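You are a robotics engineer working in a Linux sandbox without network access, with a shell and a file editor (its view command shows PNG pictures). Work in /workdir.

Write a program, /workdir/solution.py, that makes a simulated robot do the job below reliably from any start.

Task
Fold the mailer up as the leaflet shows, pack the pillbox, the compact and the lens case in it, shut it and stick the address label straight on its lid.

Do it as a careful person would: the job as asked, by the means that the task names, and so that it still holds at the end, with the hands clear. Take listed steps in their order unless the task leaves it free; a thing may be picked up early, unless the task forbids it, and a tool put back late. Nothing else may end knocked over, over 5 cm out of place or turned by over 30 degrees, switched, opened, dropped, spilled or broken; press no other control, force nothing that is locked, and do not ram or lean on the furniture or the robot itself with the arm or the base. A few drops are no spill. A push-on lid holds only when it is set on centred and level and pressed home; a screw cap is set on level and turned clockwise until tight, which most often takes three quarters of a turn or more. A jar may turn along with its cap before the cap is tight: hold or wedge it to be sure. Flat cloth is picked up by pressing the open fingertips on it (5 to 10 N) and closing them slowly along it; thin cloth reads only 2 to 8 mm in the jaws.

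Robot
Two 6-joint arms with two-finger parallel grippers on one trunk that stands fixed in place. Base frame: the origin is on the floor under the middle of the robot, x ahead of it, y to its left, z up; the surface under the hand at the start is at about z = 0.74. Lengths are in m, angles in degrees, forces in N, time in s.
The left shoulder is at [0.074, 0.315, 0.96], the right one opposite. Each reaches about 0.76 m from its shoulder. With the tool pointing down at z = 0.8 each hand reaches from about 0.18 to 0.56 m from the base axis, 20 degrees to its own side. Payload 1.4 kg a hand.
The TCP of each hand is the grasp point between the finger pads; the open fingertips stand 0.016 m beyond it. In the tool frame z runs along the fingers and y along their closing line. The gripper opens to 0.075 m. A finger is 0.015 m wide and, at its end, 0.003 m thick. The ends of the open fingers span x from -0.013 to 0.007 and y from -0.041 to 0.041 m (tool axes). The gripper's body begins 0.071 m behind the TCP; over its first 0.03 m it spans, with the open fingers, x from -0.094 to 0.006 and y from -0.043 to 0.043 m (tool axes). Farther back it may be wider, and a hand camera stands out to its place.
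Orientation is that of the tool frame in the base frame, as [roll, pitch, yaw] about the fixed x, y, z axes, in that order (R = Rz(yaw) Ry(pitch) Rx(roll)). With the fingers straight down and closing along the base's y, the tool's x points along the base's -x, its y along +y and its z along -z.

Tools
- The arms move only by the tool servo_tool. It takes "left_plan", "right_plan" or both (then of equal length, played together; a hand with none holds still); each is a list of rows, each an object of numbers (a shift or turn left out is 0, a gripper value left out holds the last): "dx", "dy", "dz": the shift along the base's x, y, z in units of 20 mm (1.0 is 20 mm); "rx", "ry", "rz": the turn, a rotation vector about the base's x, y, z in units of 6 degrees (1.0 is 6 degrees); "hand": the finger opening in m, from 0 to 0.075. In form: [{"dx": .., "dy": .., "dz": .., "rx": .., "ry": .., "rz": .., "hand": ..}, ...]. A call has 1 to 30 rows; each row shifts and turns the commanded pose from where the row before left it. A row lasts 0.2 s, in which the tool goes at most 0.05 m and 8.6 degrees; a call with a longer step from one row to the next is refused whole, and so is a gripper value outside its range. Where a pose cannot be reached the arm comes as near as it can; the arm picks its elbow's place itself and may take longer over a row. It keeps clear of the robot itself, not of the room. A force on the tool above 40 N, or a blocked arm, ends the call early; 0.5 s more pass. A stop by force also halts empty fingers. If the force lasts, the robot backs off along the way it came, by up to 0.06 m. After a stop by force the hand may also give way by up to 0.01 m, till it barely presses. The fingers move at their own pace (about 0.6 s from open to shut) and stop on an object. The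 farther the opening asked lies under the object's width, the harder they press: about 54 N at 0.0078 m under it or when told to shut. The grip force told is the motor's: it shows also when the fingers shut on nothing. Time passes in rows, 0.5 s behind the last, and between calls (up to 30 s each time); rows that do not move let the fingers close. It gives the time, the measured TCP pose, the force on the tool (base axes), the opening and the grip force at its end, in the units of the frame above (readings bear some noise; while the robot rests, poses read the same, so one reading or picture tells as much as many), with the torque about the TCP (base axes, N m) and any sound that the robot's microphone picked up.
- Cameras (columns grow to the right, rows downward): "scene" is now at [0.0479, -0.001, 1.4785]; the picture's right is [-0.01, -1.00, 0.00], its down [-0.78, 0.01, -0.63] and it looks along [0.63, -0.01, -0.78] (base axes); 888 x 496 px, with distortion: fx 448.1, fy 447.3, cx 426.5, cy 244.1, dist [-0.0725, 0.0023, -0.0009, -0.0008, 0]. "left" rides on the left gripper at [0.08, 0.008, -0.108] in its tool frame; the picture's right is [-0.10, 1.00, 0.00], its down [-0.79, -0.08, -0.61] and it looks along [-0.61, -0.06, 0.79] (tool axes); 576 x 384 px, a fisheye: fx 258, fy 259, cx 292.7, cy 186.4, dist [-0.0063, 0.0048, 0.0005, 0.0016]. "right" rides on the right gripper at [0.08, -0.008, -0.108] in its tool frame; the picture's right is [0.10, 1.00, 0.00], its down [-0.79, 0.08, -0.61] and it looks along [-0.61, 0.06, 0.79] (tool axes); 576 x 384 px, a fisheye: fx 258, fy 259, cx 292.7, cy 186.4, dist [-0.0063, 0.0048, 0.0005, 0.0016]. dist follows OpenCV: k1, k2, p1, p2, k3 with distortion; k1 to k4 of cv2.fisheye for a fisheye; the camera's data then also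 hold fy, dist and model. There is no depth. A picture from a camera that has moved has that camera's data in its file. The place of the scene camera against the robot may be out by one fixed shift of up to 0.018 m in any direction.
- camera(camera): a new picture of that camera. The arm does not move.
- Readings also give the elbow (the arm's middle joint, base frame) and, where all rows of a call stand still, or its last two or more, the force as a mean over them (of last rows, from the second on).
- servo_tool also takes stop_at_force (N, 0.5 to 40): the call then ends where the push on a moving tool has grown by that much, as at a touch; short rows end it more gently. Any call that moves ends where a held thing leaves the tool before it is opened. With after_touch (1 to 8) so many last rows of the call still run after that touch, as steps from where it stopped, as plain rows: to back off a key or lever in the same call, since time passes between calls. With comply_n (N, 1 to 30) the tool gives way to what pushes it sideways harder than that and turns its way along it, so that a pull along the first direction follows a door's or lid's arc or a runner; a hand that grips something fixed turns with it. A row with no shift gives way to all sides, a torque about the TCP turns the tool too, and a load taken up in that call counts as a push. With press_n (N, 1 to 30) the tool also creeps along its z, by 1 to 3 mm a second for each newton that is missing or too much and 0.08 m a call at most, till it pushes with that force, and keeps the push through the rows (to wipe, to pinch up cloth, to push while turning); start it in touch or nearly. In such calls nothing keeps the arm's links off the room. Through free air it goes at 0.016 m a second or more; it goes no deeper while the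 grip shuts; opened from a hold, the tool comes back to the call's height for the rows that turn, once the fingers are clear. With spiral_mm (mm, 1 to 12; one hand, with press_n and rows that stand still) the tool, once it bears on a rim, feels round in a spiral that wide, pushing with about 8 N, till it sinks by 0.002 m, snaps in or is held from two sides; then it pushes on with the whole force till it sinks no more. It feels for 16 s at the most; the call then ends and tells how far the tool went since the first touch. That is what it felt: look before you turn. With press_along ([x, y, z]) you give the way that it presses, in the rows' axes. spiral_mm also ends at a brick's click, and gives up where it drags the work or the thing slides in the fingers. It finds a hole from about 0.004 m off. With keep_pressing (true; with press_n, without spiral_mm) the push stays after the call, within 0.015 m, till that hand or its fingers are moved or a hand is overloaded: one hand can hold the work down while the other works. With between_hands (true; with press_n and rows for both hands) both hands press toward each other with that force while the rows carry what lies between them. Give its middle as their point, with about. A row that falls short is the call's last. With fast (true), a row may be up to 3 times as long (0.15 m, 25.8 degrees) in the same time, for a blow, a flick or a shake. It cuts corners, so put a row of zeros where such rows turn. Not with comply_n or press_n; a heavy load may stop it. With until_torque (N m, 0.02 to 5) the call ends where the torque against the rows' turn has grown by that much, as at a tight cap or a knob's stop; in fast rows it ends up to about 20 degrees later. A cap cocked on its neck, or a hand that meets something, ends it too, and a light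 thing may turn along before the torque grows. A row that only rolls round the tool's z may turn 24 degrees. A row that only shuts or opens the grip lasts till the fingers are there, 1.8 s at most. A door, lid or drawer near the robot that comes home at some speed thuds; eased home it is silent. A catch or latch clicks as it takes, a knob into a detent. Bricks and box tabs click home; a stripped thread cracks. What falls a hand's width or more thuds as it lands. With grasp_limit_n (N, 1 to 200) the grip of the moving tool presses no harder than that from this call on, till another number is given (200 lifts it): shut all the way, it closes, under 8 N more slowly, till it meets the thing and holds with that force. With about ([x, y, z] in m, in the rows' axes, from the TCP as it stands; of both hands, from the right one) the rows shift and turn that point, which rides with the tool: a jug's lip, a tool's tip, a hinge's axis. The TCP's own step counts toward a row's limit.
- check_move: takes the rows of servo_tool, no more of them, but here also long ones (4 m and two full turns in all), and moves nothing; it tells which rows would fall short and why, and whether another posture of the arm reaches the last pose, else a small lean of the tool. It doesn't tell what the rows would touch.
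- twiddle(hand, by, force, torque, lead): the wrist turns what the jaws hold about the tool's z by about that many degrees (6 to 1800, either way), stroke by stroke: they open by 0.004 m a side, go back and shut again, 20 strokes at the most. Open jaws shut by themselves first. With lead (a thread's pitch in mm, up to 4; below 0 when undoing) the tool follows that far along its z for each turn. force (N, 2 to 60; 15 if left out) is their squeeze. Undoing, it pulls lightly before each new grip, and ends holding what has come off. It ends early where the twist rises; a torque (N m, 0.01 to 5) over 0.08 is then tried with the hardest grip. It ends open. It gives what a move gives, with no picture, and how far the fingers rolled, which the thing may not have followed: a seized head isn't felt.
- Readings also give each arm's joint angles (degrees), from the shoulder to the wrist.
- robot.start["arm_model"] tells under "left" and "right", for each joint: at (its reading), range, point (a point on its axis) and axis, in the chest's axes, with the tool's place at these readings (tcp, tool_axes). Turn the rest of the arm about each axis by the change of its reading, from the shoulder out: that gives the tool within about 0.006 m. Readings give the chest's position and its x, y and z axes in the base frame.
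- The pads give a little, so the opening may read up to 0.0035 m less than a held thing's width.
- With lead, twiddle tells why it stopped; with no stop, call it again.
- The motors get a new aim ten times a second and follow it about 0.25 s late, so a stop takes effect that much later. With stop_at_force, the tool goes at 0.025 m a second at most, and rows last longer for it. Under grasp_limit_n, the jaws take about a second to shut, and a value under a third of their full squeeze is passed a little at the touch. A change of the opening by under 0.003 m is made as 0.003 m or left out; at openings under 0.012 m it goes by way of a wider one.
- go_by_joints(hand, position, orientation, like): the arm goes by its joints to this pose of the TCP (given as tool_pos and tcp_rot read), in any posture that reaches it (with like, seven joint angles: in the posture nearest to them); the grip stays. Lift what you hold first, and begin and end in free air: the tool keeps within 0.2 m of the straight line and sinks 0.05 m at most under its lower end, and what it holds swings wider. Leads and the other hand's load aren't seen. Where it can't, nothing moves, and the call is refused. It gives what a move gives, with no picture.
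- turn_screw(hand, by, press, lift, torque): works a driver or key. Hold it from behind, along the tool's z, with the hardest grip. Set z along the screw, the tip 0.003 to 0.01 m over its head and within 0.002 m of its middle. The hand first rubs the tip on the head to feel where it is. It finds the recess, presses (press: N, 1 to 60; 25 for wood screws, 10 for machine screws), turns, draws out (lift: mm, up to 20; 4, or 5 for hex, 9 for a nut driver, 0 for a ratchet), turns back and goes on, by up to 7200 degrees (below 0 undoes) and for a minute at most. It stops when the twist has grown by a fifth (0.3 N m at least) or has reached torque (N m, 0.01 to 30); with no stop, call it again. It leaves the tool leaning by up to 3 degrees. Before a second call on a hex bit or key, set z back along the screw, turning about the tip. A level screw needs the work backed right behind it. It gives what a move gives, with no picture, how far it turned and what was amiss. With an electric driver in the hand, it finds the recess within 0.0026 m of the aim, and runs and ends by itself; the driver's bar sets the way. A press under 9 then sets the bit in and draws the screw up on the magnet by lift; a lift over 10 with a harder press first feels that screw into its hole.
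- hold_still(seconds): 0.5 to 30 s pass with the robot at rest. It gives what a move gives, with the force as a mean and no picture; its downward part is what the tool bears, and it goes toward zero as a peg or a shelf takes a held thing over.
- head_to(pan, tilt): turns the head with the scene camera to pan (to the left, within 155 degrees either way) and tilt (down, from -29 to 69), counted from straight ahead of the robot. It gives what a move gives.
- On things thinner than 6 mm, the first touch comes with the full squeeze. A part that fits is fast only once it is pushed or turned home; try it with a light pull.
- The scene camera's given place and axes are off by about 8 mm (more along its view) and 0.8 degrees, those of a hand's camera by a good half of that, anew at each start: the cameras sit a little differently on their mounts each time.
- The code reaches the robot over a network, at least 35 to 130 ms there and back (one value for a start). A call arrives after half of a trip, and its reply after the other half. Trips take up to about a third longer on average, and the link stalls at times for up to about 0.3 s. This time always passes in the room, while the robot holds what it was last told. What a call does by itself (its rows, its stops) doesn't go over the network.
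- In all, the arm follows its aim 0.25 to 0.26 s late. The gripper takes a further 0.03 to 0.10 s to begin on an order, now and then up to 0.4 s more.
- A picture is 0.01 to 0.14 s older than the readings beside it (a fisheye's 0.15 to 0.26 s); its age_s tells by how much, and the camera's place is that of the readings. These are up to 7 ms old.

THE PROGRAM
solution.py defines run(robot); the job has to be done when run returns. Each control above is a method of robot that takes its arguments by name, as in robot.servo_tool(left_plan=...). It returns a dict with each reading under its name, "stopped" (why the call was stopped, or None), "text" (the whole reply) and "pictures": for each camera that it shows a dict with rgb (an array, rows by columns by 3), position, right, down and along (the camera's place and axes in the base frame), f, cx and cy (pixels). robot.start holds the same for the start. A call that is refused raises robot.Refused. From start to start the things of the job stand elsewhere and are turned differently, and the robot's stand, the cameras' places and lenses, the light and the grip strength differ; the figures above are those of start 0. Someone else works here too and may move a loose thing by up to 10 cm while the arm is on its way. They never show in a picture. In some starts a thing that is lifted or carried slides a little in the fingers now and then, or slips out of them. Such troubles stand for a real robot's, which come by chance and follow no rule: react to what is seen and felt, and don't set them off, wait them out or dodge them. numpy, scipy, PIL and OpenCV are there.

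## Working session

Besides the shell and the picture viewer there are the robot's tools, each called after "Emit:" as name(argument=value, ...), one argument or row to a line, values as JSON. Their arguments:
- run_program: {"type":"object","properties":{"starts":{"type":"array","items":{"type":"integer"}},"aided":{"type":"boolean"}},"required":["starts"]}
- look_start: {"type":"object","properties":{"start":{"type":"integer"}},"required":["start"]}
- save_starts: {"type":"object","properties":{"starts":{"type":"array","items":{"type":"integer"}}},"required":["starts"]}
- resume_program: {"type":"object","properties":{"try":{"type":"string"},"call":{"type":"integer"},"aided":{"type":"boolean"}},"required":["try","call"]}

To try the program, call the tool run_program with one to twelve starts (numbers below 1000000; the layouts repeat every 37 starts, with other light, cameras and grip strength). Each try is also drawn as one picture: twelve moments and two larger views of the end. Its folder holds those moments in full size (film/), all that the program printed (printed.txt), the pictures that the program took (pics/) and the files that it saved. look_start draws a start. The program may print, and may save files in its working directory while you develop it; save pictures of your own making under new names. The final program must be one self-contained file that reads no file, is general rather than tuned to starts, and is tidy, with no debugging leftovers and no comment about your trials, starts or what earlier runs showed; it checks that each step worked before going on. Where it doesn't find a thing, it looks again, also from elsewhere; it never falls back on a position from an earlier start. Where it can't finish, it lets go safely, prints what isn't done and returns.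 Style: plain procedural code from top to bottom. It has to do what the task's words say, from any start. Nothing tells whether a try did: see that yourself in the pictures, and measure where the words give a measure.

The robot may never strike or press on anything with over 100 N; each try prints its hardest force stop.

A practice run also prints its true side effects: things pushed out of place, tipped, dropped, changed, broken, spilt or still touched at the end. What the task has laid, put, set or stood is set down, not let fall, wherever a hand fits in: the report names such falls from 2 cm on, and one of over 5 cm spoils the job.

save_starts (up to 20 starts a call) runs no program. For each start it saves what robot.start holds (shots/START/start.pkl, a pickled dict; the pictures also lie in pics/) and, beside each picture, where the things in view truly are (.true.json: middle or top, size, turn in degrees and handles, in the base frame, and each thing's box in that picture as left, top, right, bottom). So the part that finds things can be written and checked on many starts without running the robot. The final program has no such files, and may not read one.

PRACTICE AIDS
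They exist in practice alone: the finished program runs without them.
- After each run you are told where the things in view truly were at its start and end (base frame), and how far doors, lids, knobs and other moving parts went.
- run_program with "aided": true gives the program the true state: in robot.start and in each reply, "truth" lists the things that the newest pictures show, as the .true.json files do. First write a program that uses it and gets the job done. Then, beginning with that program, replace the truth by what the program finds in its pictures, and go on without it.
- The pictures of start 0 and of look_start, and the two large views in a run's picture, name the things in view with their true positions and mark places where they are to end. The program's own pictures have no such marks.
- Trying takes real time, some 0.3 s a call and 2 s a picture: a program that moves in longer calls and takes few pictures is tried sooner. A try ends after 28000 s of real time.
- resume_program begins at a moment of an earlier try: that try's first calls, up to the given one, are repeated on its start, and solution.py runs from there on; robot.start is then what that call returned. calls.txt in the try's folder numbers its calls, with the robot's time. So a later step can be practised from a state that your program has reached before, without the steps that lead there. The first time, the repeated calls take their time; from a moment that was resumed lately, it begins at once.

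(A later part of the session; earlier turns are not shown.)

```bash
cd /workdir && cat src/motion.py
```

```text
# The joints are springs behind dry friction: how stiff they are, and how far they trail their aim
# when they go down and when they go up.
STIFF = np.array([80.0, 80.0, 80.0, 10.0, 10.0, 10.0])
TRAIL = np.radians([[-0.38, -2.1, -1.1, -1.35, -0.95, -0.72], [0.38, 1.5, 0.75, 1.1, 0.9, 0.72]])
PLAY = np.radians([0.25, 0.05, 0.0, 0.1, 0.2, 0.08])
MOST_BIAS = np.radians([1.2, 1.5, 1.2, 5, 5, 3])
TIP = 0.016
WIDE = 0.075
NO_PUSH = np.zeros(6)

S = {}


class Failed(Exception):
    """A step could not be done."""


def begin(robot):
    S.clear()
    S.update(robot=robot, reply=robot.start, heard=0, astray=set())
    if robot.start['t'] > 1: return  #dev
    for hand in SIDE:
        T = read_pose(robot.start, hand)
        mount = inv(T) @ cam_pose(robot.start['pictures'][hand])
        S[hand] = dict(aim=T, want=ik(hand, T)[0], way=np.zeros(6), push=NO_PUSH, trail=TRAIL.copy(),
                       grip=min(robot.start[hand + '_gripper_width'], WIDE), offset=np.zeros(6), play=PLAY.copy(), bias=np.zeros(6),
                       mount=mount, eye=mount)


def jacobian(hand, q):
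    L = links(hand, q)
    axes = [T[:3, a] for T, a in zip(L, (2, 1, 1, 1, 0, 2))]
    return np.array([np.r_[np.cross(a, L[-1][:3, 3] - T[:3, 3]), a] for a, T in zip(axes, L)]).T


def motor_angles(hand):
    return ik(hand, read_pose(S['reply'], hand))[0]


def joints(hand):
    """The true joint angles, as far as they are known."""
    H = S[hand]
    return motor_angles(hand) + H['offset'] - H['play'] * H['way']


def to_tip(T):
    return T @ frame(None, (0, 0, TIP))


def tip_ik(hand, T):
    return ik(hand, T @ frame(None, (0, 0, -TIP)))


def where(hand):
    """Pose of the point between the fingertips."""
    return to_tip(fk(hand, joints(hand)))


def angles_for(hand, T):
    """Joint angles for a fingertip pose; where that is only just within reach or not quite, the hand leans a little."""
    def leant(turn):
        return frame(rotmat(turn) @ T[:3, :3], T[:3, 3])

    for _ in range(30):
        q, margin = tip_ik(hand, T)
        if margin > 0.04:
            return q
        T = leant(0.008 * unit([tip_ik(hand, leant(axis))[1] - margin + 1e-9 for axis in 0.002 * np.eye(3)]))
    if margin < -0.02:
        note('REACH', hand, np.degrees(q), T[:3, 3] * 1000)  #dev
        raise Failed('a place is out of the %s hand\'s reach' % hand)
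    return q


def wanted(hand):
    return to_tip(fk(hand, S[hand]['want']))


def wrench(push):
    """A force, or a force and a torque, as six numbers."""
    return np.r_[push, 0, 0, 0][:6]


def send(rows, again=True, **options):
    """rows: hand -> list of (joint angles, opening, push). The aim leads by the friction and the push."""
    aims = {}
    for hand, path in rows.items():
        H = S[hand]
        aims[hand] = [(H['aim'], H['grip'])]
        for q, grip, push in path:
            H['way'] = np.clip(H['way'] + (q - H['want']) / np.radians(0.06), -1, 1)
            lead = H['trail'].mean(0) + H['way'] * (np.diff(H['trail'], axis=0)[0] / 2 + H['play'])
            lead = lead + jacobian(hand, q).T @ push / STIFF + H['bias'] - H['offset']
            H['aim'] = fk(hand, np.clip(q + lead, Q_LOW + 0.005, Q_HIGH - 0.005))
            H['want'], H['grip'], H['push'] = q, grip, push
            aims[hand].append((H['aim'], grip))
    done, now = 0, {hand: a.pop(0)[0] for hand, a in aims.items()}
    while done < len(path):
        plans, owner = {hand + '_plan': [] for hand in rows}, []
        for k in range(done, len(path)):
            steps = {hand: row_between(now[hand], a[k][0]) for hand, a in aims.items()}
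            size = np.array([list(row.values()) for row in steps.values()])
            parts = int(max(np.linalg.norm(size[:, :3], axis=1).max() / 2.4, np.linalg.norm(size[:, 3:], axis=1).max() / 1.38)) + 1
            if owner and len(owner) + parts > 30:
                break
            owner += [k] * parts
            for hand, row in steps.items():
                opening = float(np.clip(aims[hand][k][1], 0, WIDE))
                plans[hand + '_plan'] += [dict({n: v / parts for n, v in row.items()}, hand=opening)] * parts
                now[hand] = aims[hand][k][0]
        reply = S['reply'] = S['robot'].servo_tool(**plans, **options)
        said(reply)  #dev
        S['heard'] += 'click' in reply['text']
        if 'out of reach' in reply['text']:
            S['astray'] |= set(rows)
            if 'would meet' in reply['text'] or any(float(m) > 0.002 for m in re.findall(r'short by ([\d.]+) m', reply['text'])):
                for hand in rows:
                    S[hand]['aim'] = read_pose(reply, hand)
                raise Failed('an arm could not get where it had to')
            # A hand that falls short only in its turn goes on from the turn that it has.
            for hand in rows:
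                if hand + ' hand out of reach' in reply['text']:
                    now[hand] = frame(read_pose(reply, hand)[:3, :3], now[hand][:3, 3])
        done = owner[-1] + 1
        if reply['stopped']:
            # A stop sets the aims of both hands back to where they are.
            for hand in SIDE:
                S[hand]['aim'] = now[hand] = read_pose(reply, hand)
            row = re.search(r'row (\d+)', reply['stopped'])
            go_on = 'held thing' in reply['stopped'] and row
            if not go_on:
                for hand in rows:
                    S[hand].update(way=np.zeros(6), push=NO_PUSH, bias=np.zeros(6))
                    S[hand]['want'] = joints(hand)
            for hand in SIDE:
                if hand not in rows and again:
                    send({hand: [(S[hand]['want'], S[hand]['grip'], S[hand]['push'])] * 2}, again=False)
            if not go_on:
                return False
            done = owner[int(row.group(1)) - 1]
    for hand in rows:
        S[hand]['aim'] = now[hand]
    return True


def move(speed=0.12, rest=1, options=None, **paths):
    """Lead the fingertips through their paths together. A path is a pose or a list of poses, each alone or
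    as (pose, opening, push), where None keeps what was; paths of several poses keep step with each other."""
    count = max(len(p) if isinstance(p, list) else 1 for p in paths.values())
    keys = {}
    for hand, path in paths.items():
        H = S[hand]
        keys[hand] = [(wanted(hand), H['grip'], H['push'])]
        for key in path if isinstance(path, list) else [path]:
            key = (key + (None,) * 2)[:3] if isinstance(key, tuple) else (key, None, None)
            keys[hand].append(tuple(old if new is None else new for old, new in zip(keys[hand][-1], key)))
        keys[hand] += [keys[hand][-1]] * (count + 1 - len(keys[hand]))
    rows = {hand: [] for hand in paths}
    for k in range(count):
        n = 1
        for key in keys.values():
            A, B = key[k][0], key[k + 1][0]
            way = max(np.linalg.norm(B[:3, 3] - A[:3, 3]), 0.2 * np.linalg.norm(rotvec(B[:3, :3] @ A[:3, :3].T)))
            n = max(n, math.ceil(way / (0.2 * speed) - 0.01))
        for hand, key in keys.items():
            (A, g0, f0), (B, g1, f1) = key[k], key[k + 1]
            for i in range(1, n + 1):
                s = i / n
                rows[hand].append((angles_for(hand, blend(A, B, s)), g0 + (g1 - g0) * s, wrench(f0) * (1 - s) + wrench(f1) * s))
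    for path in rows.values():
        path += [path[-1]] * rest
    return send(rows, **(options or {}))


def settle(*hands, within=0.001, tries=4):
    """In free air: learn the friction from what is missing, and close the gap."""
    for _ in range(tries):
        rows = {}
        for hand in hands:
            H = S[hand]
            gap = H['want'] - joints(hand)
            miss = jacobian(hand, H['want']) @ gap
            if np.linalg.norm(miss[:3]) < within and np.linalg.norm(miss[3:]) < 10 * within:
                continue
            for j in np.nonzero(np.abs(gap) > np.radians(0.05))[0]:
                if abs(H['way'][j]) > 0.9:
                    k = int(H['way'][j] > 0)
                    H['trail'][k, j] = np.clip(H['trail'][k, j] + 0.75 * gap[j], TRAIL[k, j] - 0.017, TRAIL[k, j] + 0.017)
                if gap[j] * H['way'][j] > 0 or abs(gap[j]) > np.radians(0.15):
                    H['way'][j] = np.sign(gap[j])
            rows[hand] = [(H['want'], H['grip'], H['push'])] * 2
        if not rows:
            return
        send(rows)


def make_up(hand, gain=0.7):
    """Under load: add what the joints fell short by to their lead. Gives how far the fingertips are off."""
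    H = S[hand]
    gap = H['want'] - joints(hand)
    H['bias'] = np.clip(H['bias'] + gain * gap, -MOST_BIAS, MOST_BIAS)
    return np.linalg.norm(where(hand)[:3, 3] - wanted(hand)[:3, 3])


def unload(hand):
    S[hand].update(bias=np.zeros(6), push=NO_PUSH)


def stay(hand, rows=3, grip=None, **options):
    """Keep the hand where it is for some rows, with another opening if one is given."""
    H = S[hand]
    send({hand: [(H['want'], H['grip'] if grip is None else grip, H['push'])] * rows}, **options)


def relax(hand, grip):
    """Take all load off the hand where it has got to, then open it."""
    unload(hand)
    S[hand].update(way=np.zeros(6))
    S[hand].update(want=joints(hand))
    stay(hand)
    stay(hand, 3, grip, grasp_limit_n=200)


def wait(seconds):
    S['reply'] = S['robot'].hold_still(seconds=seconds)


def width(hand):
    return S['reply'][hand + '_gripper_width']


def squeeze(hand):
    """Shut the jaws hard, and wait until they press."""
    for _ in range(5):
        if S['reply'][hand + '_grip_force'] < 25 or S[hand]['grip'] > 0:
            stay(hand, 3, 0.0, grasp_limit_n=200)


def clamp(hand, what):
    """Shut the jaws, and see that they hold a layer of card."""
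    squeeze(hand)
    note('clamped', what, width(hand), S['reply'][hand + '_grip_force'])  #dev
    if not 0.0008 < width(hand) < 0.006:
        raise Failed(what + ' was missed')


def reach_margin(hand, poses):
    return min(tip_ik(hand, T)[1] for T in poses)


def passable(hand, poses):
    """Whether the arm can go through the poses without meeting the robot."""
    H = S[hand]
    aims = [H['aim']] + [fk(hand, tip_ik(hand, T)[0] + H['trail'].mean(0) - H['offset']) for T in poses]
    text = S['robot'].check_move(**{hand + '_plan': [row_between(A, B) for A, B in zip(aims, aims[1:])]})['text']
    note('CHECK', text[:400].replace('\n', ' / '))  #dev
    return 'short by' not in text


def aim_at(hand, T):
    """In free air: go to a pose by the joints, whatever the arm was told before."""
    H, q = S[hand], tip_ik(hand, T)[0]
    aim = fk(hand, q + H['trail'].mean(0) - H['offset'])
    S['reply'] = S['robot'].go_by_joints(hand=hand, position=aim[:3, 3].tolist(),
                                         orientation=Rot.from_matrix(aim[:3, :3]).as_euler('xyz', degrees=True).tolist())
    H.update(aim=aim, want=q, way=np.zeros(6))
    S['astray'].discard(hand)


def park(*hands):
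    """Bring the hands out of the scene camera's view of the table."""
    for hand in hands:
        unload(hand)
    move(0.2, **{hand: pose((0.3, 0.4 * SIDE[hand], 1.03), 180, 25) for hand in hands})
    for hand in S['astray'] & set(hands):
        aim_at(hand, wanted(hand))


def picture(camera):
    pic = S['robot'].camera(camera=camera)['pictures'][camera]
    keep(camera, pic)  #dev
    return pic


def eye_of(hand):
    return fk(hand, joints(hand)) @ S[hand]['eye']
```

```bash
cd /workdir && cat src/look.py && cat src/things.py && cat src/model.py && cat src/tips.py
```

```text
FLOOR = TABLE + CARD / 2
SURVEY = (((0.0, 0.03, 0.08), 150, 10, 0), ((-0.03, 0.02, 0.07), 80, 13, -21), ((0.02, 0.0, 0.07), 130, 35, 0),
          ((-0.06, -0.03, 0.07), 220, 5, 14), ((0.03, 0.07, 0.07), 180, 0, 25), ((-0.07, 0.03, 0.08), 130, -3, -9),
          ((0.0, 0.06, 0.09), 200, 30, 25))


def mirror(hand, T):
    """What is a pose for the left hand, as the same pose for this hand on its own side."""
    m = np.array([1, SIDE[hand], 1, 1])
    return T * m * m[:, None]


def find_blank():
    """A scene picture, and the flat blank's pose in that camera's axes."""
    for tilt in (56, 50, 63):
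        S['reply'] = S['robot'].head_to(pan=0, tilt=tilt)
        pic = picture('scene')
        C = cam_pose(pic)
        maps = edge_maps(pic, arms_in(pic, C))
        B = search_card(pic, C, maps, frame(None, (0.44, -0.04, FLOOR)), {}, 0.3, 88)
        X, count = fit_blank(pic, inv(C) @ fit_card(pic, C, maps, B, {}, {})[0], (8, 6, 4, 3, 3))
        note('blank', count, (C @ X)[:3, 3] * 1000, yaw_of(C @ X))  #dev
        if count > 300:
            return pic, X
    raise Failed('the flat mailer is not to be seen')


def survey(hand, B):
    """Pictures of the blank from this hand in several postures."""
    base = np.array([0.06, 0.3 * SIDE[hand], FLOOR])
    middle = base + unit(B[:3, 3] - base) * min(np.linalg.norm(B[:3, 3] - base), 0.49)
    above = moved(mirror(hand, pose((-0.04, 0.08, 0.15), 150)), *middle)
    move(0.2, **{hand: (above, WIDE)})
    views = []
    for key in SURVEY:
        T = moved(mirror(hand, pose(*key)), *middle)
        if reach_margin(hand, [blend(wanted(hand), T, s) for s in (0.25, 0.5, 0.75, 1)]) > 0.05:
            move(rest=2, **{hand: T})
            settle(hand, within=0.002, tries=1)
            views.append(dict(hand=hand, pic=picture(hand), q=motor_angles(hand), way=S[hand]['way'].copy()))
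    move(0.2, **{hand: above})
    park(hand)
    return views


def fit_views(views, B):
    """Find the blank in the hands' pictures and calibrate the arms on them."""
    tips = {}
    for hand in SIDE:
        found = [(v['pic'], t) for v in views if v['hand'] == hand for t in [find_tips(v['pic'])] if t is not None]
        if found:
            tips[hand] = found[0][0], np.median([t for _, t in found], 0)
    starts = [planar(x, y) for x in (0, -0.018, 0.018) for y in (0, -0.018, 0.018)]
    for _ in range(3):
        for v in views:
            H = S[v['hand']]
            X = inv(fk(v['hand'], v['q'] + H['offset'] - H['play'] * v['way']) @ H['eye']) @ B
            v['X'], v['count'] = max((fit_blank(v['pic'], X @ start) for start in starts), key=lambda fit: fit[1])
        good = [v for v in views if v['count'] > 110]
        B, misfit = calibrate(good, tips, B)
        starts = starts[:1]
        note('calibrated', [int(v['count']) for v in views], '%.2f' % misfit, B[:3, 3] * 1000, yaw_of(B))  #dev
    return B, misfit < 1.6 and all(sum(v['hand'] == hand for v in good) > 3 and hand in tips for hand in SIDE)


def get_bearings():
    """Find the blank, and on it learn where the hands and all cameras truly are."""
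    park('left', 'right')
    pic, X = find_blank()
    for _ in range(3):
        before = cam_pose(pic) @ X
        B = up(planar(*before[:2, 3], yaw_of(before)), FLOOR)
        views = survey('left', B) + survey('right', B)
        pic, X = find_blank()
        shift = inv(before) @ cam_pose(pic) @ X
        if np.linalg.norm(shift[:2, 3]) > 0.004 or abs(yaw_of(shift)) > 1:
            continue
        B, good = fit_views(views, B)
        if good:
            S.update(box=B, scene=B @ inv(X), angles={})
            calibrated()  #dev
            return
    raise Failed('the arms could not be calibrated on the blank')


def sight(guesses, free, wide=False):
    """From a new scene picture: the mailer's pose, its angles after the likeliest guess, and how well they fit."""
    pic, C = picture('scene'), S['scene']
    maps = edge_maps(pic, arms_in(pic, C))
    fits = []
    for guess in guesses:
        angles = {**S['angles'], **guess}
        near = fit_card(pic, C, maps, S['box'], angles, free)
        far = fit_card(pic, C, maps, search_card(pic, C, maps, S['box'], angles, *((0.3, 88) if wide else (0.12, 32))), angles, free)
        fits.append(far if far[2] > max(near[2] + 0.06, 0.32) else near)
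    best = max(fits, key=lambda fit: fit[2])
    looked(*best[:2], free, best[2], [fit[2] for fit in fits])  #dev
    return best


def look(*guesses, free=None, wide=False):
    """Update the mailer's pose, and those of its angles that are free within a range."""
    for wide in (wide, True):
        B, angles, fit = sight(guesses or [{}], free or {}, wide)
        if fit > 0.22:
            S.update(box=B, angles=angles)
            return
    raise Failed('the mailer is not to be seen')


def has_moved():
    """Whether the mailer is plainly seen to lie elsewhere than it did; the arms may hide much of it."""
    B, _, fit = sight([{}], {})
    off = inv(S['box']) @ B
    if fit > 0.32 and (np.linalg.norm(off[:2, 3]) > 0.006 or abs(yaw_of(off)) > 2.5):
        S['box'] = B
        return True
    return False


def spot(hand, *names):
    """Find things on the hand's side of the table with the scene camera, or else with that hand's camera."""
    names = list(names)
    for y in (None, 0.38, 0.2):
        if y is not None:
            move(0.18, **{hand: (mirror(hand, pose((0.33, y, 0.93), 180, 38)), WIDE)})
        pic, C = (picture('scene'), S['scene']) if y is None else (picture(hand), eye_of(hand))
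        for name in names[:]:
            middle, reach = ((0.46, 0.22), 0.4) if name in PACKING else ((0.46, 0.38 * SIDE[hand]), 0.3)
            T, sure = locate(pic, C, name, middle, reach, '' if y is None else ' close by')
            spotted(name, T, sure)  #dev
            if sure > 1:
                S[name] = T
                names.remove(name)
            elif name == 'board':
                break
        if not names:
            return
    raise Failed('the %s is not to be seen' % names[0])


def find_stands():
    spot('left', 'board')
    spot('right', 'label')
    park('left', 'right')


def disc(x, r):
    return [(x + r * math.cos(a), r * math.sin(a)) for a in np.arange(24) * math.pi / 12]


def oblong(x, length, width):
    return [(x + i * length / 2, j * width / 2) for i, j in ((1, 1), (-1, 1), (-1, -1), (1, -1))]


def tints(view):
    """How much each pixel has of each tint; the view's colours are shares of the table's."""
    r, g, b, ink = np.moveaxis(view + np.float32((0.03, 0.03, 0.03, 0)), -1, 0)
    pale, deep = np.clip((b / r - 1.45) / 0.25, 0, 1), np.clip((b / r - 1.65) / 0.3, 0, 1)
    return {'pink': np.clip((np.minimum(r, b) / g - 1) / 0.6, 0, 1), 'green': np.clip((g / np.maximum(r, 0.78 * b) - 1.03) / 0.4, 0, 1),
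            'blue': deep * b / 1.7, 'slate': deep * np.minimum(b / 0.7, 1), 'pale': pale * np.minimum(b / 1.3, 1),
            'ink': pale * np.minimum(ink / 0.1, 2), 'white': np.minimum(b, 2 * r) / 1.5, 'cool': np.clip(b / r, 1.35, 2)}


# For each thing: the height of its top, and how far either way it may be turned.
STANDS = {'pillbox': (0.018, 90), 'compact': (0.017, 0), 'lens case': (0.017, 180), 'board': (0.01, 90), 'label': (0.075, 90)}
TWO_CAPS = [('green', disc(0.016, 0.0135), 0.009, 1), ('white', disc(-0.016, 0.0135), 0.012, 0.5)]
# How things look: the least score to trust, and the parts of the top, each as (tint, outline, how far down the tint
# goes, how much it counts against the part when seen beside it).
LOOKS = {'pillbox': (0.72, [('blue', oblong(0, 0.098, 0.032), 0.018, 0.5)]),
         'pillbox close by': (0.35, [('pale', oblong(0, 0.098, 0.032), 0.018, 0.3), ('ink', oblong(0, 0.094, 0.01), 0, 1)]),
         'pillbox in the mailer': (0.35, [('slate', oblong(0, 0.098, 0.032), 0.018, 1)]),
         'compact': (0.22, [('pink', disc(0, 0.027), 0.015, 1)]),
         'lens case': (0.45, TWO_CAPS),
         'lens case close by': (0.3, TWO_CAPS),
         'lens case in the mailer': (0.36, TWO_CAPS),
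         'board': (0.35, [('slate', oblong(0, 0.126, 0.246), 0, 0.5)]),
         'label': (0.35, [('white', oblong(0, 0.09, 0.06), 0, 1), ('slate', oblong(0.072, 0.045, 0.11), 0, 0)]),
         'label on the lid': (0.06, [('cool', oblong(0, 0.09, 0.06), 0, 1), ('ink', oblong(0, 0.08, 0.05), 0, 1)])}


def plan_view(pic, C, x, y, z):
    """The picture laid on the level z over the grid of x and y: its colours in shares of the table's, and its thin dark strokes."""
    grid = np.stack(np.broadcast_arrays(x[:, None], y, z), -1)
    rgb = pic['rgb'].astype(np.float32)
    r, g, b = np.moveaxis(rgb, -1, 0) + 1
    wood = (r > 1.12 * g) & (g > 1.25 * b) & (r > 0.35 * np.percentile(r, 95))
    table = np.median(rgb[wood], 0) if wood.mean() > 0.03 else np.percentile(r, 70) * np.array([1, 0.78, 0.52])
    level = cv2.GaussianBlur(g + b, (0, 0), 0.6)
    ink = cv2.GaussianBlur(1 - level / cv2.morphologyEx(level, cv2.MORPH_CLOSE, np.ones((5, 5))), (0, 0), 0.8)
    return sample(np.dstack([rgb / table, ink]).astype(np.float32), project(pic, C, grid))


def match(pic, C, parts, z, middle, reach, step, turns):
    """The pose within reach of middle at which the parts of a top, on the level z, fit best, and its score."""
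    half = int((max(np.linalg.norm(part[1], axis=1).max() for part in parts) + 0.03) / step)
    line = np.arange(-half - int(reach / step), half + int(reach / step) + 1) * step
    tint = tints(plan_view(pic, C, middle[0] + line, middle[1] + line, z))
    slant = np.clip((C[:2, 3] - middle) / (C[2, 3] - z), -2, 2)

    def area(points):
        corners = cv2.convexHull(np.round((points[:, ::-1] / step + half) * 16).astype(np.int32))
        return cv2.fillPoly(np.zeros((2 * half + 1,) * 2, np.uint8), [corners], 255, cv2.LINE_AA, 4).astype(np.float32)

    def mean(colour, mask):
        return cv2.matchTemplate(tint[colour], mask / mask.sum(), cv2.TM_CCORR)

    best = (None, -9)
    for turn in turns:
        R, score = rz(math.radians(turn)), 1
        for colour, outline, depth, against in parts:
            top = np.array(outline) @ R[:2, :2].T
            whole = np.r_[top, top + depth * slant]
            beside = np.maximum(*(mean(colour, area(np.r_[whole, whole + side * R[:2, 1]]) - area(whole)) for side in (0.006, -0.006)))
            within = 0.85 * mean(colour, area(top)) + 0.15 * mean(colour, area(whole))
            score = score * np.maximum(within - against * beside, 0) ** (1 / len(parts))
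        i, j = np.unravel_index(score.argmax(), score.shape)
        if score[i, j] > best[1]:
            best = frame(R, (middle[0] + line[half + i], middle[1] + line[half + j], z)), float(score[i, j])
    return best


def find(pic, C, name, base, middle, reach, how='', yaw=None):
    """Pose of the top of a thing that stands on the level base, and how sure that is (1 is sure enough).
    With a yaw, the thing is known to be turned about so."""
    (height, turn), (least, parts) = STANDS[name], LOOKS.get(name + how, LOOKS[name])
    turns = np.arange(-turn, turn + 1, 6) if yaw is None or not turn else yaw + np.arange(-6, 7, 6)
    T, _ = match(pic, C, parts, base + height, middle, reach, 0.003, turns)
    turns = yaw_of(T) + (np.arange(-6, 6.1, 0.5) if turn else np.zeros(1))
    T, score = match(pic, C, parts, base + height, T[:2, 3], 0.008, 0.001, turns)
    return T, score / least


def outside(points, T, length, breadth):
    """How far the nearest of the points is from an oblong; below 0 if inside."""
    d = np.abs(apply(inv(T), points)[..., :2]) - (length / 2, breadth / 2)
    return np.min(np.linalg.norm(np.maximum(d, 0), axis=-1) + np.minimum(d.max(-1), 0))


def locate(pic, C, name, middle, reach, how='', yaw=None):
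    """Find a thing; a small one may stand on the board or on the table."""
    if name not in ('board', 'label'):
        T, sure = find(pic, C, name, TABLE + STANDS['board'][0], middle, reach, how, yaw)
        if outside(T[:3, 3], S['board'], 0.13, 0.25) < 0:
            return T, sure
        middle, reach = T[:2, 3], 0.02
    return find(pic, C, name, TABLE, middle, reach, how, yaw)


# The mailer's own axes: origin in the middle of its floor, x toward the lid, y to the left, z up.
CARD = 0.003


def mirrored(half):
    return half + [(x, -y) for x, y in half[::-1] if y]


def make_panels():
    """Name -> (parent, point on the crease, direction from the crease into the panel, outline)."""
    notch = [(-0.1195 + 0.011 * math.sin(a), 0.011 * math.cos(a)) for a in np.radians([0, 30, 60, 90])]
    notch[-1] = (notch[-1][0], 0)
    corner = [(0.268 + 0.02 * math.sin(a), 0.054 + 0.02 * math.cos(a)) for a in np.radians([0, 30, 60, 90])]
    P = {'floor': (None, (0, 0), (1, 0), mirrored([(-0.0565, 0.088), (0.0565, 0.088)])),
         'front': ('floor', (-0.0565, 0), (-1, 0), mirrored([(-0.0565, 0.085), (-0.1195, 0.085)] + notch)),
         'back': ('floor', (0.0565, 0), (1, 0), mirrored([(0.0565, 0.085), (0.1195, 0.085)])),
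         'lid': ('back', (0.1195, 0), (1, 0), mirrored([(0.1195, 0.077), (0.229, 0.077)])),
         'tuck': ('lid', (0.229, 0), (1, 0), mirrored([(0.229, 0.074)] + corner))}
    ear = [(0.060, 0.085), (0.060, 0.136), (0.063, 0.140), (0.1035, 0.140), (0.116, 0.113), (0.1175, 0.085)]
    wing = [(0.122, 0.077), (0.128, 0.097), (0.143, 0.1145), (0.171, 0.133), (0.205, 0.133), (0.223, 0.077)]
    for name, s in SIDE.items():
        def put(part, parent, y, outline):
            P[name + ' ' + part] = (parent, (0, s * y), (0, s), [(a, s * b) for a, b in outline])
        put('front ear', 'front', 0.085, [(-x, y) for x, y in ear])
        put('back ear', 'back', 0.085, ear)
        put('wing', 'lid', 0.077, wing)
        put('outer', 'floor', 0.088, [(-0.058, 0.088), (-0.058, 0.1513), (0.058, 0.1513), (0.058, 0.088)])
        put('top', name + ' outer', 0.1513, [(-0.054, 0.1513), (-0.054, 0.158), (0.054, 0.158), (0.054, 0.1513)])
        put('inner', name + ' top', 0.158, [(-0.054, 0.158), (-0.052, 0.2215), (0.052, 0.2215), (0.054, 0.158)])
    return P


PANELS = make_panels()


def panel_frames(angles):
    """For each panel, the map from the flat blank to the folded one; angles in degrees."""
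    F = {}
    for name, (parent, point, out, _) in PANELS.items():
        if parent is None:
            F[name] = np.eye(4)
            continue
        R = rotmat(np.array([out[1], -out[0], 0.0]) * math.radians(angles.get(name, 0.0)))
        p = np.array([point[0], point[1], 0.0])
        F[name] = F[parent] @ frame(R, p - R @ p)
    return F


def inside(outline, xy):
    """Which of the points lie in the polygon."""
    a = np.asarray(outline)
    b = np.roll(a, -1, 0)
    x, y = xy[..., 0, None], xy[..., 1, None]
    cross = (a[:, 1] > y) != (b[:, 1] > y)
    at = a[:, 0] + (y - a[:, 1]) * (b[:, 0] - a[:, 0]) / (b[:, 1] - a[:, 1] + 1e-12)
    return (cross & (x < at)).sum(-1) % 2 == 1


def make_rim(step=0.004):
    """Points along the blank's cut edges: panel, place and outward normal."""
    names, pts, normals = [], [], []
    for name, (_, _, _, outline) in PANELS.items():
        a = np.array(outline)
        for p, q in zip(a, np.roll(a, -1, 0)):
            n = max(1, int(round(np.linalg.norm(q - p) / step)))
            out = unit([q[1] - p[1], p[0] - q[0]])
            if inside(a, (p + q) / 2 + out * 0.0005):
                out = -out
            for t in (np.arange(n) + 0.5) / n:
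                x = p + t * (q - p)
                if not any(inside(v[3], x + out * 0.0005) for v in PANELS.values()):
                    names.append(name), pts.append([*x, 0]), normals.append([*out, 0])
    return np.array(names), np.array(pts), np.array(normals)


RIM_PANEL, RIM, RIM_OUT = make_rim()


def find_tips(pic):
    """Pixels of the two open fingertips in a hand picture, or None."""
    grey = cv2.GaussianBlur(pic['rgb'].astype(np.float32).mean(2), (0, 0), 0.6)
    found = []
    for x0, x1 in ((185, 275), (315, 405)):
        part = cv2.resize(grey[120:225, x0:x1], None, fx=4, fy=4, interpolation=cv2.INTER_CUBIC)
        dark, light = np.percentile(part[-60:], 10), np.percentile(part, 70)
        _, label = cv2.connectedComponents((part < dark + 0.35 * (light - dark)).astype(np.uint8))
        finger = label == np.bincount(label[-1], minlength=2)[1:].argmax() + 1
        ys, xs = np.nonzero(finger)
        if len(ys) < 4000 or ys.min() < 24:
            return None
        y, x = ys.min(), int(xs[ys <= ys.min() + 3].mean())
        a, b = max(x - 40, 0), x + 40
        light = np.median(part[y - 20:y - 8, a:b])
        dark = np.percentile(part[y + 20:y + 50, a:b], 8)
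        ys, xs = np.nonzero(part[y - 12:y + 40, a:b] < (light + dark) / 2)
        if light < 1.6 * dark or not len(ys):
            return None
        top = ys.min()
        if not 20 < np.ptp(xs[(ys > top + 14) & (ys <= top + 24)]) < 46:
            return None
        u = xs[ys <= top + 16].mean() + a
        found.append(((u + 0.5) / 4 - 0.5 + x0, (top + y - 12) / 4 - 0.5 + 120))
    return np.array(found)
```

```bash
cd /workdir && sed -n 1,175p src/erect.py
```

```text
OTHER = {'left': 'right', 'right': 'left'}
WALL = 0.063
# A flap that is pried off the table: its crease (x across it, toward the floor), which way round the hand stands
# to it, and the hand's pitch.
FRONT = planar(-0.0565, 0.04), -1, 38
INNER = planar(0, 0.158, -90), 1, 27
ON_FLAT_TUCK = pose((0.243, 0.055, 0.002), 110, 40)


def in_base(hand, key, B):
    """A key is a pose or (pose, opening, push) in the axes B, as the left hand would play it."""
    T, grip, push = (key + (None,) * 2)[:3] if isinstance(key, tuple) else (key, None, None)
    if push is not None:
        s = SIDE[hand]
        push = ((wrench(push) * (1, s, 1, s, 1, s)).reshape(2, 3) @ B[:3, :3].T).ravel()
    return None if T is None else B @ mirror(hand, T), grip, push


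def play(hand, keys, speed=0.06, rest=1, **options):
    """Lead the hand through keys in the mailer's axes."""
    move(speed, rest, options, **{hand: [in_base(hand, key, S['box']) for key in keys]})


def strain(hand, keys, speed=0.06, gain=0.7):
    """Play keys under load, a call each, making up for what the hand falls short by."""
    for key in keys:
        play(hand, [key], speed)
        make_up(hand, gain)


def approach(hand, keys):
    play(hand, keys, 0.15)
    settle(hand)


def local(hand):
    return mirror(hand, inv(S['box']) @ where(hand))


def panel(name, **angles):
    """Frame of a panel, of the left one where there are two, at these angles."""
    def full(part):
        return part if part in PANELS else 'left ' + part.replace('_', ' ')
    return panel_frames({full(part): a for part, a in angles.items()})[full(name)]


def hold(hand, T, force=18, high=0.08):
    """Press the shut fingertips on the card."""
    approach(hand, [(up(T, high), 0.0), up(T, 0.016)])
    play(hand, [T, (None, None, (0, 0, -force))], 0.03)


def lift_off(hand, high=0.09):
    unload(hand)
    move(**{hand: [up(wanted(hand), 0.01), up(wanted(hand), high)]})


def jaws(flap, x, z, roll=0, y=0):
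    """The hand across a flap's crease, with the point y of its closing line at x and z."""
    crease, way, pitch = flap
    return crease @ pose((x, 0, z), -90 * way, pitch, way * roll, (0.005, -way * y, 0))


def pry(hand, flap, strokes):
    """One fingertip holds the card down at the crease, while the other presses on the flap's edge and rolls it up."""
    crease, way, _ = flap
    inward, x = crease[:3, 0], 0.0075
    for stroke in range(strokes):
        play(hand, [jaws(flap, x, 0.01, 2, WIDE / 2)], 0.12)
        settle(hand, tries=3)
        play(hand, [jaws(flap, x, 0.002, 2, WIDE / 2)], 0.02)
        play(hand, [(None, None, 1.5 * inward + (0, 0, -10)), (None, None, 3 * inward + (0, 0, -22))], rest=2)
        stay(hand, 1, 0.042, grasp_limit_n=13)
        gap = width(hand)
        x = apply(inv(crease) @ local(hand), (0.005, -way * gap / 2, 0))[0]
        note('squeezed', gap, '%.1f' % (x * 1000))  #dev
        play(hand, [(jaws(flap, x, 0.002, roll, gap / 2), None, inward + (0, 0, -22)) for roll in (-5, -15, -28, -36, -43)], rest=6)
        play(hand, [(jaws(flap, x, 0.002, -43, WIDE / 2), WIDE, (0, 0, -10))], 0.12, grasp_limit_n=200)
        x = 0.004
        play(hand, [(jaws(flap, x, 0.008, -38, WIDE / 2), None, NO_PUSH), jaws(flap, x, 0.011, -20, WIDE / 2)], 0.12)
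    play(hand, [jaws(flap, x, 0.1, -5, WIDE / 2)], 0.15)


def pry_up(hand, flap, name, enough):
    """Pry at a flat flap until it stays up by enough degrees to be gripped."""
    for _ in range(5):
        if S['angles'].get(name, 0) >= enough:
            return
        play(hand, [(jaws(flap, 0.0075, 0.1, 2, WIDE / 2), WIDE), jaws(flap, 0.0075, 0.04, 2, WIDE / 2)], 0.15)
        if flap is FRONT and has_moved():
            lift_off(hand)
            raise Failed('the mailer was moved')
        pry(hand, flap, 2 if S['angles'].get(name, 0) < 12 else 1)
        park(hand)
        look({name: 28}, free={name: (-3, 60)})
    if S['angles'][name] < enough - 6:
        raise Failed('a flap would not come up')


def take(hand, flap, angle, slack=0.0, push=NO_PUSH):
    """Shut the jaws on a slanting flap, raising it upright as they shut. Where it holds them apart, lean back with it."""
    deep = min(0.026, WALL * math.sin(math.radians(angle)) - 0.002)
    keys = []
    for a in np.radians(np.linspace(min(angle, 80), 90, 7)):
        gap = min(deep / math.tan(a) + CARD / math.sin(a) + slack, WIDE - 0.004) * (a < 1.57)
        keys.append((jaws(flap, -WALL * math.cos(a) - 0.0015, WALL * math.sin(a) - deep, 0, -gap / 2), gap, push))
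    T, gap, _ = keys[0]
    T, gap = moved(T, *flap[0][:3, 0] * -0.003), min(gap + 0.012, WIDE)
    approach(hand, [(up(T, 0.08), gap), up(T, 0.004)])
    play(hand, keys, 0.05, 3)
    note('shut to', width(hand), S['reply'][hand + '_grip_force'])  #dev
    if width(hand) > 0.0026:
        play(hand, [(jaws(flap, (deep - WALL) * 0.28 - 0.0015, (WALL - deep) * 0.96, 16), None, np.divide(push, 2))], rest=3)
    clamp(hand, 'a flap')


def room(points):
    """How far the points are from the board, and from the feeder."""
    return outside(points, S['board'], 0.13, 0.25), outside(points, S['label'] @ planar(0.025, 0), 0.145, 0.12)


def work_place():
    """The y at which the mailer and the hands have most room between the board and the feeder."""
    def merit(y):
        fingers = room(np.array([(0.42 + x, y + side, 0) for x in (-0.02, 0.02) for side in (-0.235, 0.235)]))[0]
        hands = room(np.array([(0.42 + x, y + side, 0) for x in np.arange(-0.1, 0.11, 0.02) for side in (-0.26, 0.26)]))[1]
        return min(*room(RIM + (0.42, y, 0)), fingers, hands, 0.03) - 0.2 * abs(y)
    return max(np.arange(-0.07, 0.071, 0.005), key=merit)


def turning_place(hand, grasp, y):
    """The place near y at which both hands reach to turn the floor over."""
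    def merit(place):
        B = up(planar(*place), FLOOR)
        reach = min(reach_margin(hand, [B @ mirror(hand, lift_key(grasp, a, 97 - a)[0]) for a in (120, 143)]),
                    reach_margin(OTHER[hand], [B @ mirror(OTHER[hand], up(ON_FLAT_TUCK, 0.03))]))
        return min(*room(apply(B, RIM)), 0.02) + min(reach - 0.1, 0) - 0.05 * math.hypot(place[0] - 0.365, place[1] - y)
    return max(itertools.product((0.365, 0.35, 0.335), np.arange(-0.07, 0.071, 0.01)), key=merit)


def on_blank(hand, B):
    """The fingertips on the hand's side of the flat blank, with the hand leaning toward its arm."""
    p = apply(B, (0.03, 0.17 * SIDE[hand], 0.002))
    x, y = (0.17, 0.3 * SIDE[hand]) - p[:2]
    return pose(p, math.degrees(math.atan2(y, x)), np.clip(125 * (math.hypot(x, y) - 0.21), 5, 40))


def drag_path(x, y):
    """The first stretch of a way that takes the blank to a place, square to the robot, clear of other things and within reach."""
    start, end = np.array([*S['box'][:2, 3], yaw_of(S['box'])]), np.array([x, y, 0])
    farthest = max(apply(S['box'], RIM)[:, 0].max(), 0.71)

    def path(shares):
        via = start + (end - start) * shares
        return [up(planar(*p), FLOOR) for p in [*np.linspace(start, via, 6)[1:], *np.linspace(via, end, 6)[1:]]]

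    def merit(shares):
        points = np.concatenate([apply(B, RIM[::3]) for B in path(shares)])
        reach = min(reach_margin(hand, [on_blank(hand, B) for B in path(shares)]) for hand in SIDE)
        return min(*room(points), farthest + 0.015 - points[:, 0].max(), 0.015, reach - 0.05) - 0.002 * np.ptp(shares)
    way, sides = path(max(itertools.product((0.5, 0, 1), repeat=3), key=merit)), ((0, 0.17, 0), (0, -0.17, 0))
    return way[:1] + [B for B in way[1:] if np.abs(apply(B, sides) - apply(S['box'], sides)).max() < 0.11]


def lies_at(x, y, within, square=5):
    return math.hypot(*S['box'][:2, 3] - (x, y)) < within and abs(yaw_of(S['box'])) < square


def drag(path, force=6):
    """Drag the blank through poses with the fingertips of both hands. They lead against the table's friction:
    by a push, but by a distance where they go away from the shoulder, since a push would lift them there."""
    poses = {hand: [on_blank(hand, B) for B in [S['box']] + path] for hand in SIDE}
    move(0.15, **{hand: [(up(P[0], 0.1), 0.0), up(P[0], 0.016)] for hand, P in poses.items()})
```

```bash
cd /workdir && cat dev/clear.py && sed -n 1,200p src/kin.py | grep -n "def pose" -A 14 && grep -n "def span" -A 10 src/erect.py && grep -n "def put_back" -A 32 src/erect.py && tail -30 solution.py
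```

```text
# clearances along a dry run
import sys;sys.argv=sys.argv[:1]+['-']+sys.argv[1:]
exec(open('/workdir/dev/reach.py').read())
g=open('/workdir/dev/geo.py').read()
from scipy.spatial import ConvexHull
exec(g[g.index('def boxv'):g.index('def draw')])
def check(step,panels,every=2,lim=6,angles={}):
    for k,(name,hands,moving,B,A) in enumerate(ROWS):
        if name!=step or k%every: continue
        P={h:arm_parts(h,to_tip(fk(h,hands[h][0])),hands[h][1])[0] for h in SIDE}
        C={n:v for n,v in card_parts(B,{**A,**angles}).items() if any(n.endswith(p) for p in panels)}
        for h in moving:
            a=nearest(P[h],C);b=nearest(P[h],P[OTHER[h]])
            if a[0][0]<lim or b[0][0]<3*lim: print(k,h,mirror(h,inv(B)@to_tip(fk(h,hands[h][0])))[:3,3]*1000,a,b)
def arms(step,every=3):
    best=(999,)
    for k,(name,hands,moving,B,A) in enumerate(ROWS):
        if name!=step or k%every: continue
        if np.linalg.norm(fk('left',hands['left'][0])[:3,3]-fk('right',hands['right'][0])[:3,3])>0.35: continue
        P={h:arm_parts(h,to_tip(fk(h,hands[h][0])),hands[h][1])[0] for h in SIDE}
        b=nearest(P['left'],P['right'])[0]
        if b[0]<best[0]: best=(*b,moving,mirror(moving[0],inv(B)@to_tip(fk(moving[0],hands[moving[0]][0])))[:3,3]*1000)
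    return best
124:def pose(p, heading, pitch=0, roll=0, point=(0, 0, 0)):
125-    """A hand pose with its point at p. heading: where the camera's side faces; the wrist leans to that side by
126-    pitch and to the tool's +y by roll (degrees)."""
127-    R = rz(math.radians(heading)) @ rx(math.radians(180 + roll)) @ ry(-math.radians(pitch))
128-    return frame(R, np.asarray(p, float) - R @ point)
129-
130-
131-def planar(x, y, yaw=0):
132-    return frame(rz(math.radians(yaw)), (x, y, 0))
133-
134-
135-def yaw_of(T):
136-    return math.degrees(math.atan2(T[1, 0], T[0, 0]))
137-
138-
378:def span(P, Q, heading, pitch):
379-    """The pose and the opening that put the fingertips at P (the tool's -y) and Q."""
380-    y, x = unit(Q - P), pose((0, 0, 0), heading)[:3, 0]
381-    x = unit(x - y * (x @ y))
382-    R = np.c_[x, y, np.cross(x, y)] @ ry(-math.radians(pitch))
383-    return frame(R, (P + Q) / 2 - R @ (0.005, 0, 0)), np.linalg.norm(Q - P)
384-
385-
386-def on_ear(wall, grip=0.0, force=0, ear=90):
387-    return pose(apply(panel('back_ear', back=wall, back_ear=ear), (0.0825, 0.119, 0)), 180, wall - 55), grip, (0, 0, -force)
388-
289:def put_back():
290-    """Where the mailer has strayed from the work place, slide it back by its front wall."""
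291-    if lies_at(*S['place'], 0.018):
292-        return
293-    note('put back', (S['box'][:2, 3] - S['place']) * 1000, yaw_of(S['box']))  #dev
294-    hand = 'left' if S['box'][1, 3] > 0 else 'right'
295-    T = lift_key(pose((-0.1, 0.04, 0), 90, FRONT[2], -90), 0, min(S['angles']['front'], 88))[0]
296-    approach(hand, [(moved(T, -0.02, 0, 0.09), 0.03), up(T, 0.035)])
297-    play(hand, [T])
298-    clamp(hand, 'the front wall')
299-    S['box'] = up(planar(*S['place']), FLOOR)
300-    play(hand, [T], 0.08)
301-    settle(hand, tries=2)
302-    stay(hand, 3, 0.03)
303-    play(hand, [up(T, 0.035), moved(T, -0.02, 0, 0.09)], 0.12)
304-    park(hand)
305-    look()
306-
307-
308-def fold_front(hand='right'):
309-    """Press the front wall over onto the floor, so that it springs back to upright."""
310-    def key(angle, force):
311-        a = math.radians(min(180 - angle, max(22, 165 - angle)))
312-        return (pose(apply(panel('front', front=angle), (-0.0985, 0.04, -0.002)), 90, 36, 0, (0.005, -0.015, 0)), 0.03,
313-                (force * math.sin(a), 0, -force * math.cos(a)))
314-
315-    hold(OTHER[hand], pose((0.028, 0.055, 0.002), 90, 32), 20)
316-    edge = -0.0565 - WALL * max(math.cos(math.radians(S['angles']['front'])), 0.05)
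317-    T = pose((edge - 0.009, 0.04, 0.04), 90, 36, 0, (0.005, -0.015, 0))
318-    approach(hand, [(up(T, 0.07), 0.03), T])
319-    play(hand, [key(90, 1), key(110, 3), key(130, 5), key(142, 8)], 0.05)
320-    for row in ((150, 13), (158, 17), (164, 19)):
321-        play(hand, [key(*row)], 0.03, 6)
            return steps[[s[0] for s in steps].index(name):]
    raise SystemExit('no state')


def finish():
    peek('end')
    note('END', time.strftime('%H:%M:%S'))
    pickle.dump(LOG, open('log.pkl', 'wb'))

def run(robot):
    begin(robot)
    name, old, dev, seen, t, pos = pickle.load(open('/workdir/runs/098_start142/state_660.pkl', 'rb'))
    S['robot'] = Spy(robot); S.update(old); DEV.update(shift=dev['shift'], calls=722)
    for hand in SIDE: aim_at(hand, pose((0.3, 0.4 * SIDE[hand], 1.03), 180, 25))
    look({'lid': 82, 'tuck': 95}, free={'lid': (60, 93)})
    hand = 'right'
    DEV['show'] = ['lid', 'tuck', 'left wing']
    for dwell, f in ((0.5, 12), (5, 12), (20, 12), (0.5, 22)):
        T, gap, _ = on_lid(S['angles']['lid'], 0, 0.06, 0)
        approach(hand, [(up(T, 0.06), gap), up(T, 0.01)])
        play(hand, [on_lid(90, 0, 0.06, 3), on_lid(90, 0, 0.06, f)], 0.05, 2)
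        wait(dwell)
        tell('pressed %s %s' % (dwell, f), hand, 'scene')
        lift_off(hand, 0.05)
        tell('off', hand, 'scene')
        wait(10)
        tell('later', hand, 'scene')
        park(hand)
        look(free={'lid': (60, 93)})
    finish()
```

```bash
cd /workdir && cat src/dbg.py && cat dev/ed.py && cat dev/build.py && ls -d runs/* | tail -20
```

```text
import pickle, glob, os, time
np.set_printoptions(precision=1, suppress=True, linewidth=200)
LOG, SEEN, DEV = [], {}, dict(truth=None, shift=np.zeros(3), calls=0, stop=None, peek=True)
SHORT = {'front wall': 'front', 'back wall': 'back', 'lid': 'lid', 'tuck flap': 'tuck'}
for _s in SIDE:
    for _a, _b in (('front ear', 'front ear'), ('back ear', 'back ear'), ('lid wing', 'wing'), ('outer wall', 'outer'), ('wall top', 'top'), ('inner wall', 'inner')):
        SHORT[_s + ' ' + _a] = _s + ' ' + _b


def tiny(name):
    return ''.join(w[0] for w in name.split()) if ' ' in name else name


class Spy:
    def __init__(self, robot):
        self.robot, self.start, self.Refused = robot, robot.start, robot.Refused

    def __getattr__(self, name):
        def call(**k):
            r = getattr(self.robot, name)(**k)
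            DEV['calls'] += 1
            DEV['t'] = r.get('t', DEV.get('t', 0))
            if name == 'camera':
                DEV['truth'] = r.get('truth')
            return r
        return call


def note(*a):
    with open('log.txt', 'a') as f:
        print('%d/%.0f' % (DEV['calls'], DEV.get('t', 0)), *a, file=f)


def state():
    return pickle.loads(pickle.dumps({k: v for k, v in S.items() if k not in ('robot', 'reply')}))


def true_pose(name):
    for t in DEV['truth'] or []:
        if t['name'] == name:
            return frame(rz(math.radians(t['yaw'] + 90 * (name in ('mailer', 'address label')))), t['centre']), t['tilt']
    return None, None


def true_angles():
    return {SHORT[t['name'][7:]]: t['now'] for t in DEV['truth'] or [] if t['name'][7:] in SHORT and 'now' in t}


def keep(camera, pic, tag=''):
    small = dict(pic, rgb=cv2.imencode('.png', pic['rgb'])[1])
    LOG.append(dict(cam=camera, tag=tag, pic=small, r={k: v for k, v in S['reply'].items() if k not in ('pictures', 'text', 'truth')},
                    S=state(), truth=DEV['truth'], shift=DEV['shift'], call=DEV['calls']))
    out = ['%s=%.0f' % (tiny(k), v) for k, v in true_angles().items() if abs(v - SEEN.get(k, 0)) > 2.5 and not SEEN.update({k: v})]
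    T, tilt = true_pose('mailer')
    if T is not None:
        w = np.r_[T[:2, 3] * 1000, (yaw_of(T) + 90) % 180 - 90, tilt]
        if np.abs(w - SEEN.get('box', 0)).max() > 1.5:
            SEEN['box'] = w
            out.append('box %.0f %.0f %.0f tilt %.0f' % tuple(w))
    if tag and 'box' in S:
        for name in ('address label',):
            L, tilt = true_pose(name)
            if L is not None and T is not None and L[1, 3] > T[1, 3] - 0.1:
                D = inv(T) @ L
                out.append('label %s yaw %.0f tilt %d' % (D[:3, 3] * 1000, (yaw_of(D) + 90) % 180 - 90, tilt))
    if out or tag:
        note('  pic', len(LOG) - 1, camera, tag, '|', *out)


def peek(tag, camera='scene'):
    if DEV['peek']:
        keep(camera, S['robot'].camera(camera=camera)['pictures'][camera], tag)


def calibrated():
    T, _ = true_pose('mailer')
    if T is not None:
        DEV['shift'] = (S['box'] - T)[:3, 3] * (1, 1, 0)
        note('shift', DEV['shift'] * 1000, 'yaw %.1f' % ((yaw_of(inv(T) @ S['box']) + 90) % 180 - 90))


def miss(T, name):
    G, _ = true_pose(name)
    if G is None:
        return ''
    return 'err %s %.0f' % ((T[:2, 3] - G[:2, 3] - DEV['shift'][:2]) * 1000, (yaw_of(inv(G) @ T) + 90) % 180 - 90)


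def looked(B, found, free, fit, near):
    A = true_angles()
    note('look', len(LOG) - 1, 'q', *['%.2f' % q for q in near], miss(B, 'mailer'), *['%s=%.0f(%s)' % (tiny(k), found[k], '%.0f' % A[k] if k in A else '') for k in free])


def spotted(name, T, score):
    note('spot', name, '%.2f' % score, T[:3, 3] * 1000, '%.0f' % yaw_of(T), miss(T, {'label': 'address label', 'board': 'lost property board'}.get(name, name)))


def said(r):
    for l in r['text'].split('\n'):
        if l.strip() and not l.startswith(('left_', 'right_', 't:', 'chest', 'head')) and 'joints allow' not in l and 'stops so far' not in l:
            note('SAID', l[:200])


def tell(tag, hand, camera=None):
    A = {}
    if DEV['peek']:
        c = camera or hand
        pic = S['robot'].camera(camera=c)['pictures'][c]
        A = true_angles()
        SEEN.update(A)
        keep(c, pic)
        LOG[-1]['tag'] = tag
    r, B = S['reply'], inv(S['box'])
    D = where(hand) @ inv(wanted(hand))
    keys = DEV.get('show') or [hand + k for k in (' outer', ' top', ' inner')]
    note('>>', len(LOG) - 1, tag, hand, 'at', (B @ where(hand))[:3, 3] * 1000, 'off', B[:3, :3] @ (where(hand) - wanted(hand))[:3, 3] * 1000, 'rot', B[:3, :3] @ np.degrees(rotvec(D[:3, :3])), 'Fz', r[hand + '_ft_force'][2], 'g', r[hand + '_gripper_width'], r[hand + '_grip_force'], [A.get(k) for k in keys])


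def checkpoint(name):
    S['reply'] = S['robot'].hold_still(seconds=0.5)
    pickle.dump((name, state(), DEV, SEEN, S['reply']['t'], S['reply']['left_tool_pos']), open('state_%d.pkl' % DEV['calls'], 'wb'))
    pickle.dump(LOG, open('log.pkl', 'wb'))
    note('=====', name, time.strftime('%H:%M:%S'))
    if name == DEV['stop']:
        finish()
        raise SystemExit


def resume(robot, steps):
    S['robot'] = Spy(robot)
    if robot.start['t'] < 1:
        return steps
    for f in [f for p in (DEV['from'] if isinstance(DEV['from'], list) else [DEV['from']]) for f in glob.glob('/workdir/runs/%s*/state_%d.pkl' % p)]:
        name, old, dev, seen, t, pos = pickle.load(open(f, 'rb'))
        if abs(t - robot.start['t']) < 5 and np.abs(np.subtract(pos, robot.start['left_tool_pos'])).max() < 0.003:
            S.update(old)
            S.setdefault('astray', set())
            S['angles'].update({'back': 90, 'lid': 0} if name.startswith(('folding the left wing', 'folding the right wing')) else {})
            S.setdefault('place', (0.42, work_place()) if 'label' in S else None)
            DEV.update(shift=dev['shift'], calls=dev['calls'])
            SEEN.update(seen)
            note('resumed', f)
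            return steps[[s[0] for s in steps].index(name):]
    raise SystemExit('no state')


def finish():
    peek('end')
    note('END', time.strftime('%H:%M:%S'))
    pickle.dump(LOG, open('log.pkl', 'wb'))
def sub(p,a,b):
    p='/workdir/src/'+p+'.py';s=open(p).read();assert a in s,(p,a);open(p,'w').write(s.replace(a,b,1))
def fn(p,name,text):
    """replace a whole function (or append it before `before`)"""
    p='/workdir/src/'+p+'.py';s=open(p).read();i=s.index('def %s('%name);j=s.find('\n\n\n',i)
    open(p,'w').write(s[:i]+text.strip('\n')+(s[j:] if j>0 else '\n'))
import sys,re,py_compile
ORDER=['kin','cam','model','tips','motion','flat','card','things','look','erect','pack','shut','label','main']
text=''.join(open(f'/workdir/src/{f}.py').read() for f in ORDER)
if 'final' in sys.argv:
    text=open('/workdir/src/head.py').read()+''.join(l for l in text.splitlines(True) if not l.rstrip().endswith('#dev'))
else:
    text+=open('/workdir/src/dbg.py').read()
    for a in sys.argv[1:]:
        text+='\n'+a+'\n'
open('/workdir/solution.py','w').write(text)
py_compile.compile('/workdir/solution.py',doraise=True)
print(len(text.splitlines()),'lines')
runs/091_start136
runs/092_start125
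runs/093_start123
runs/094_start132
runs/095_start129
runs/096_start123
runs/097_start124
runs/098_start131
runs/098_start135
runs/098_start137
runs/098_start138
runs/098_start139
runs/098_start140
runs/098_start141
runs/098_start142
runs/098_start144
runs/098_start145
runs/098_start146
runs/098_start147
runs/099_start142
```

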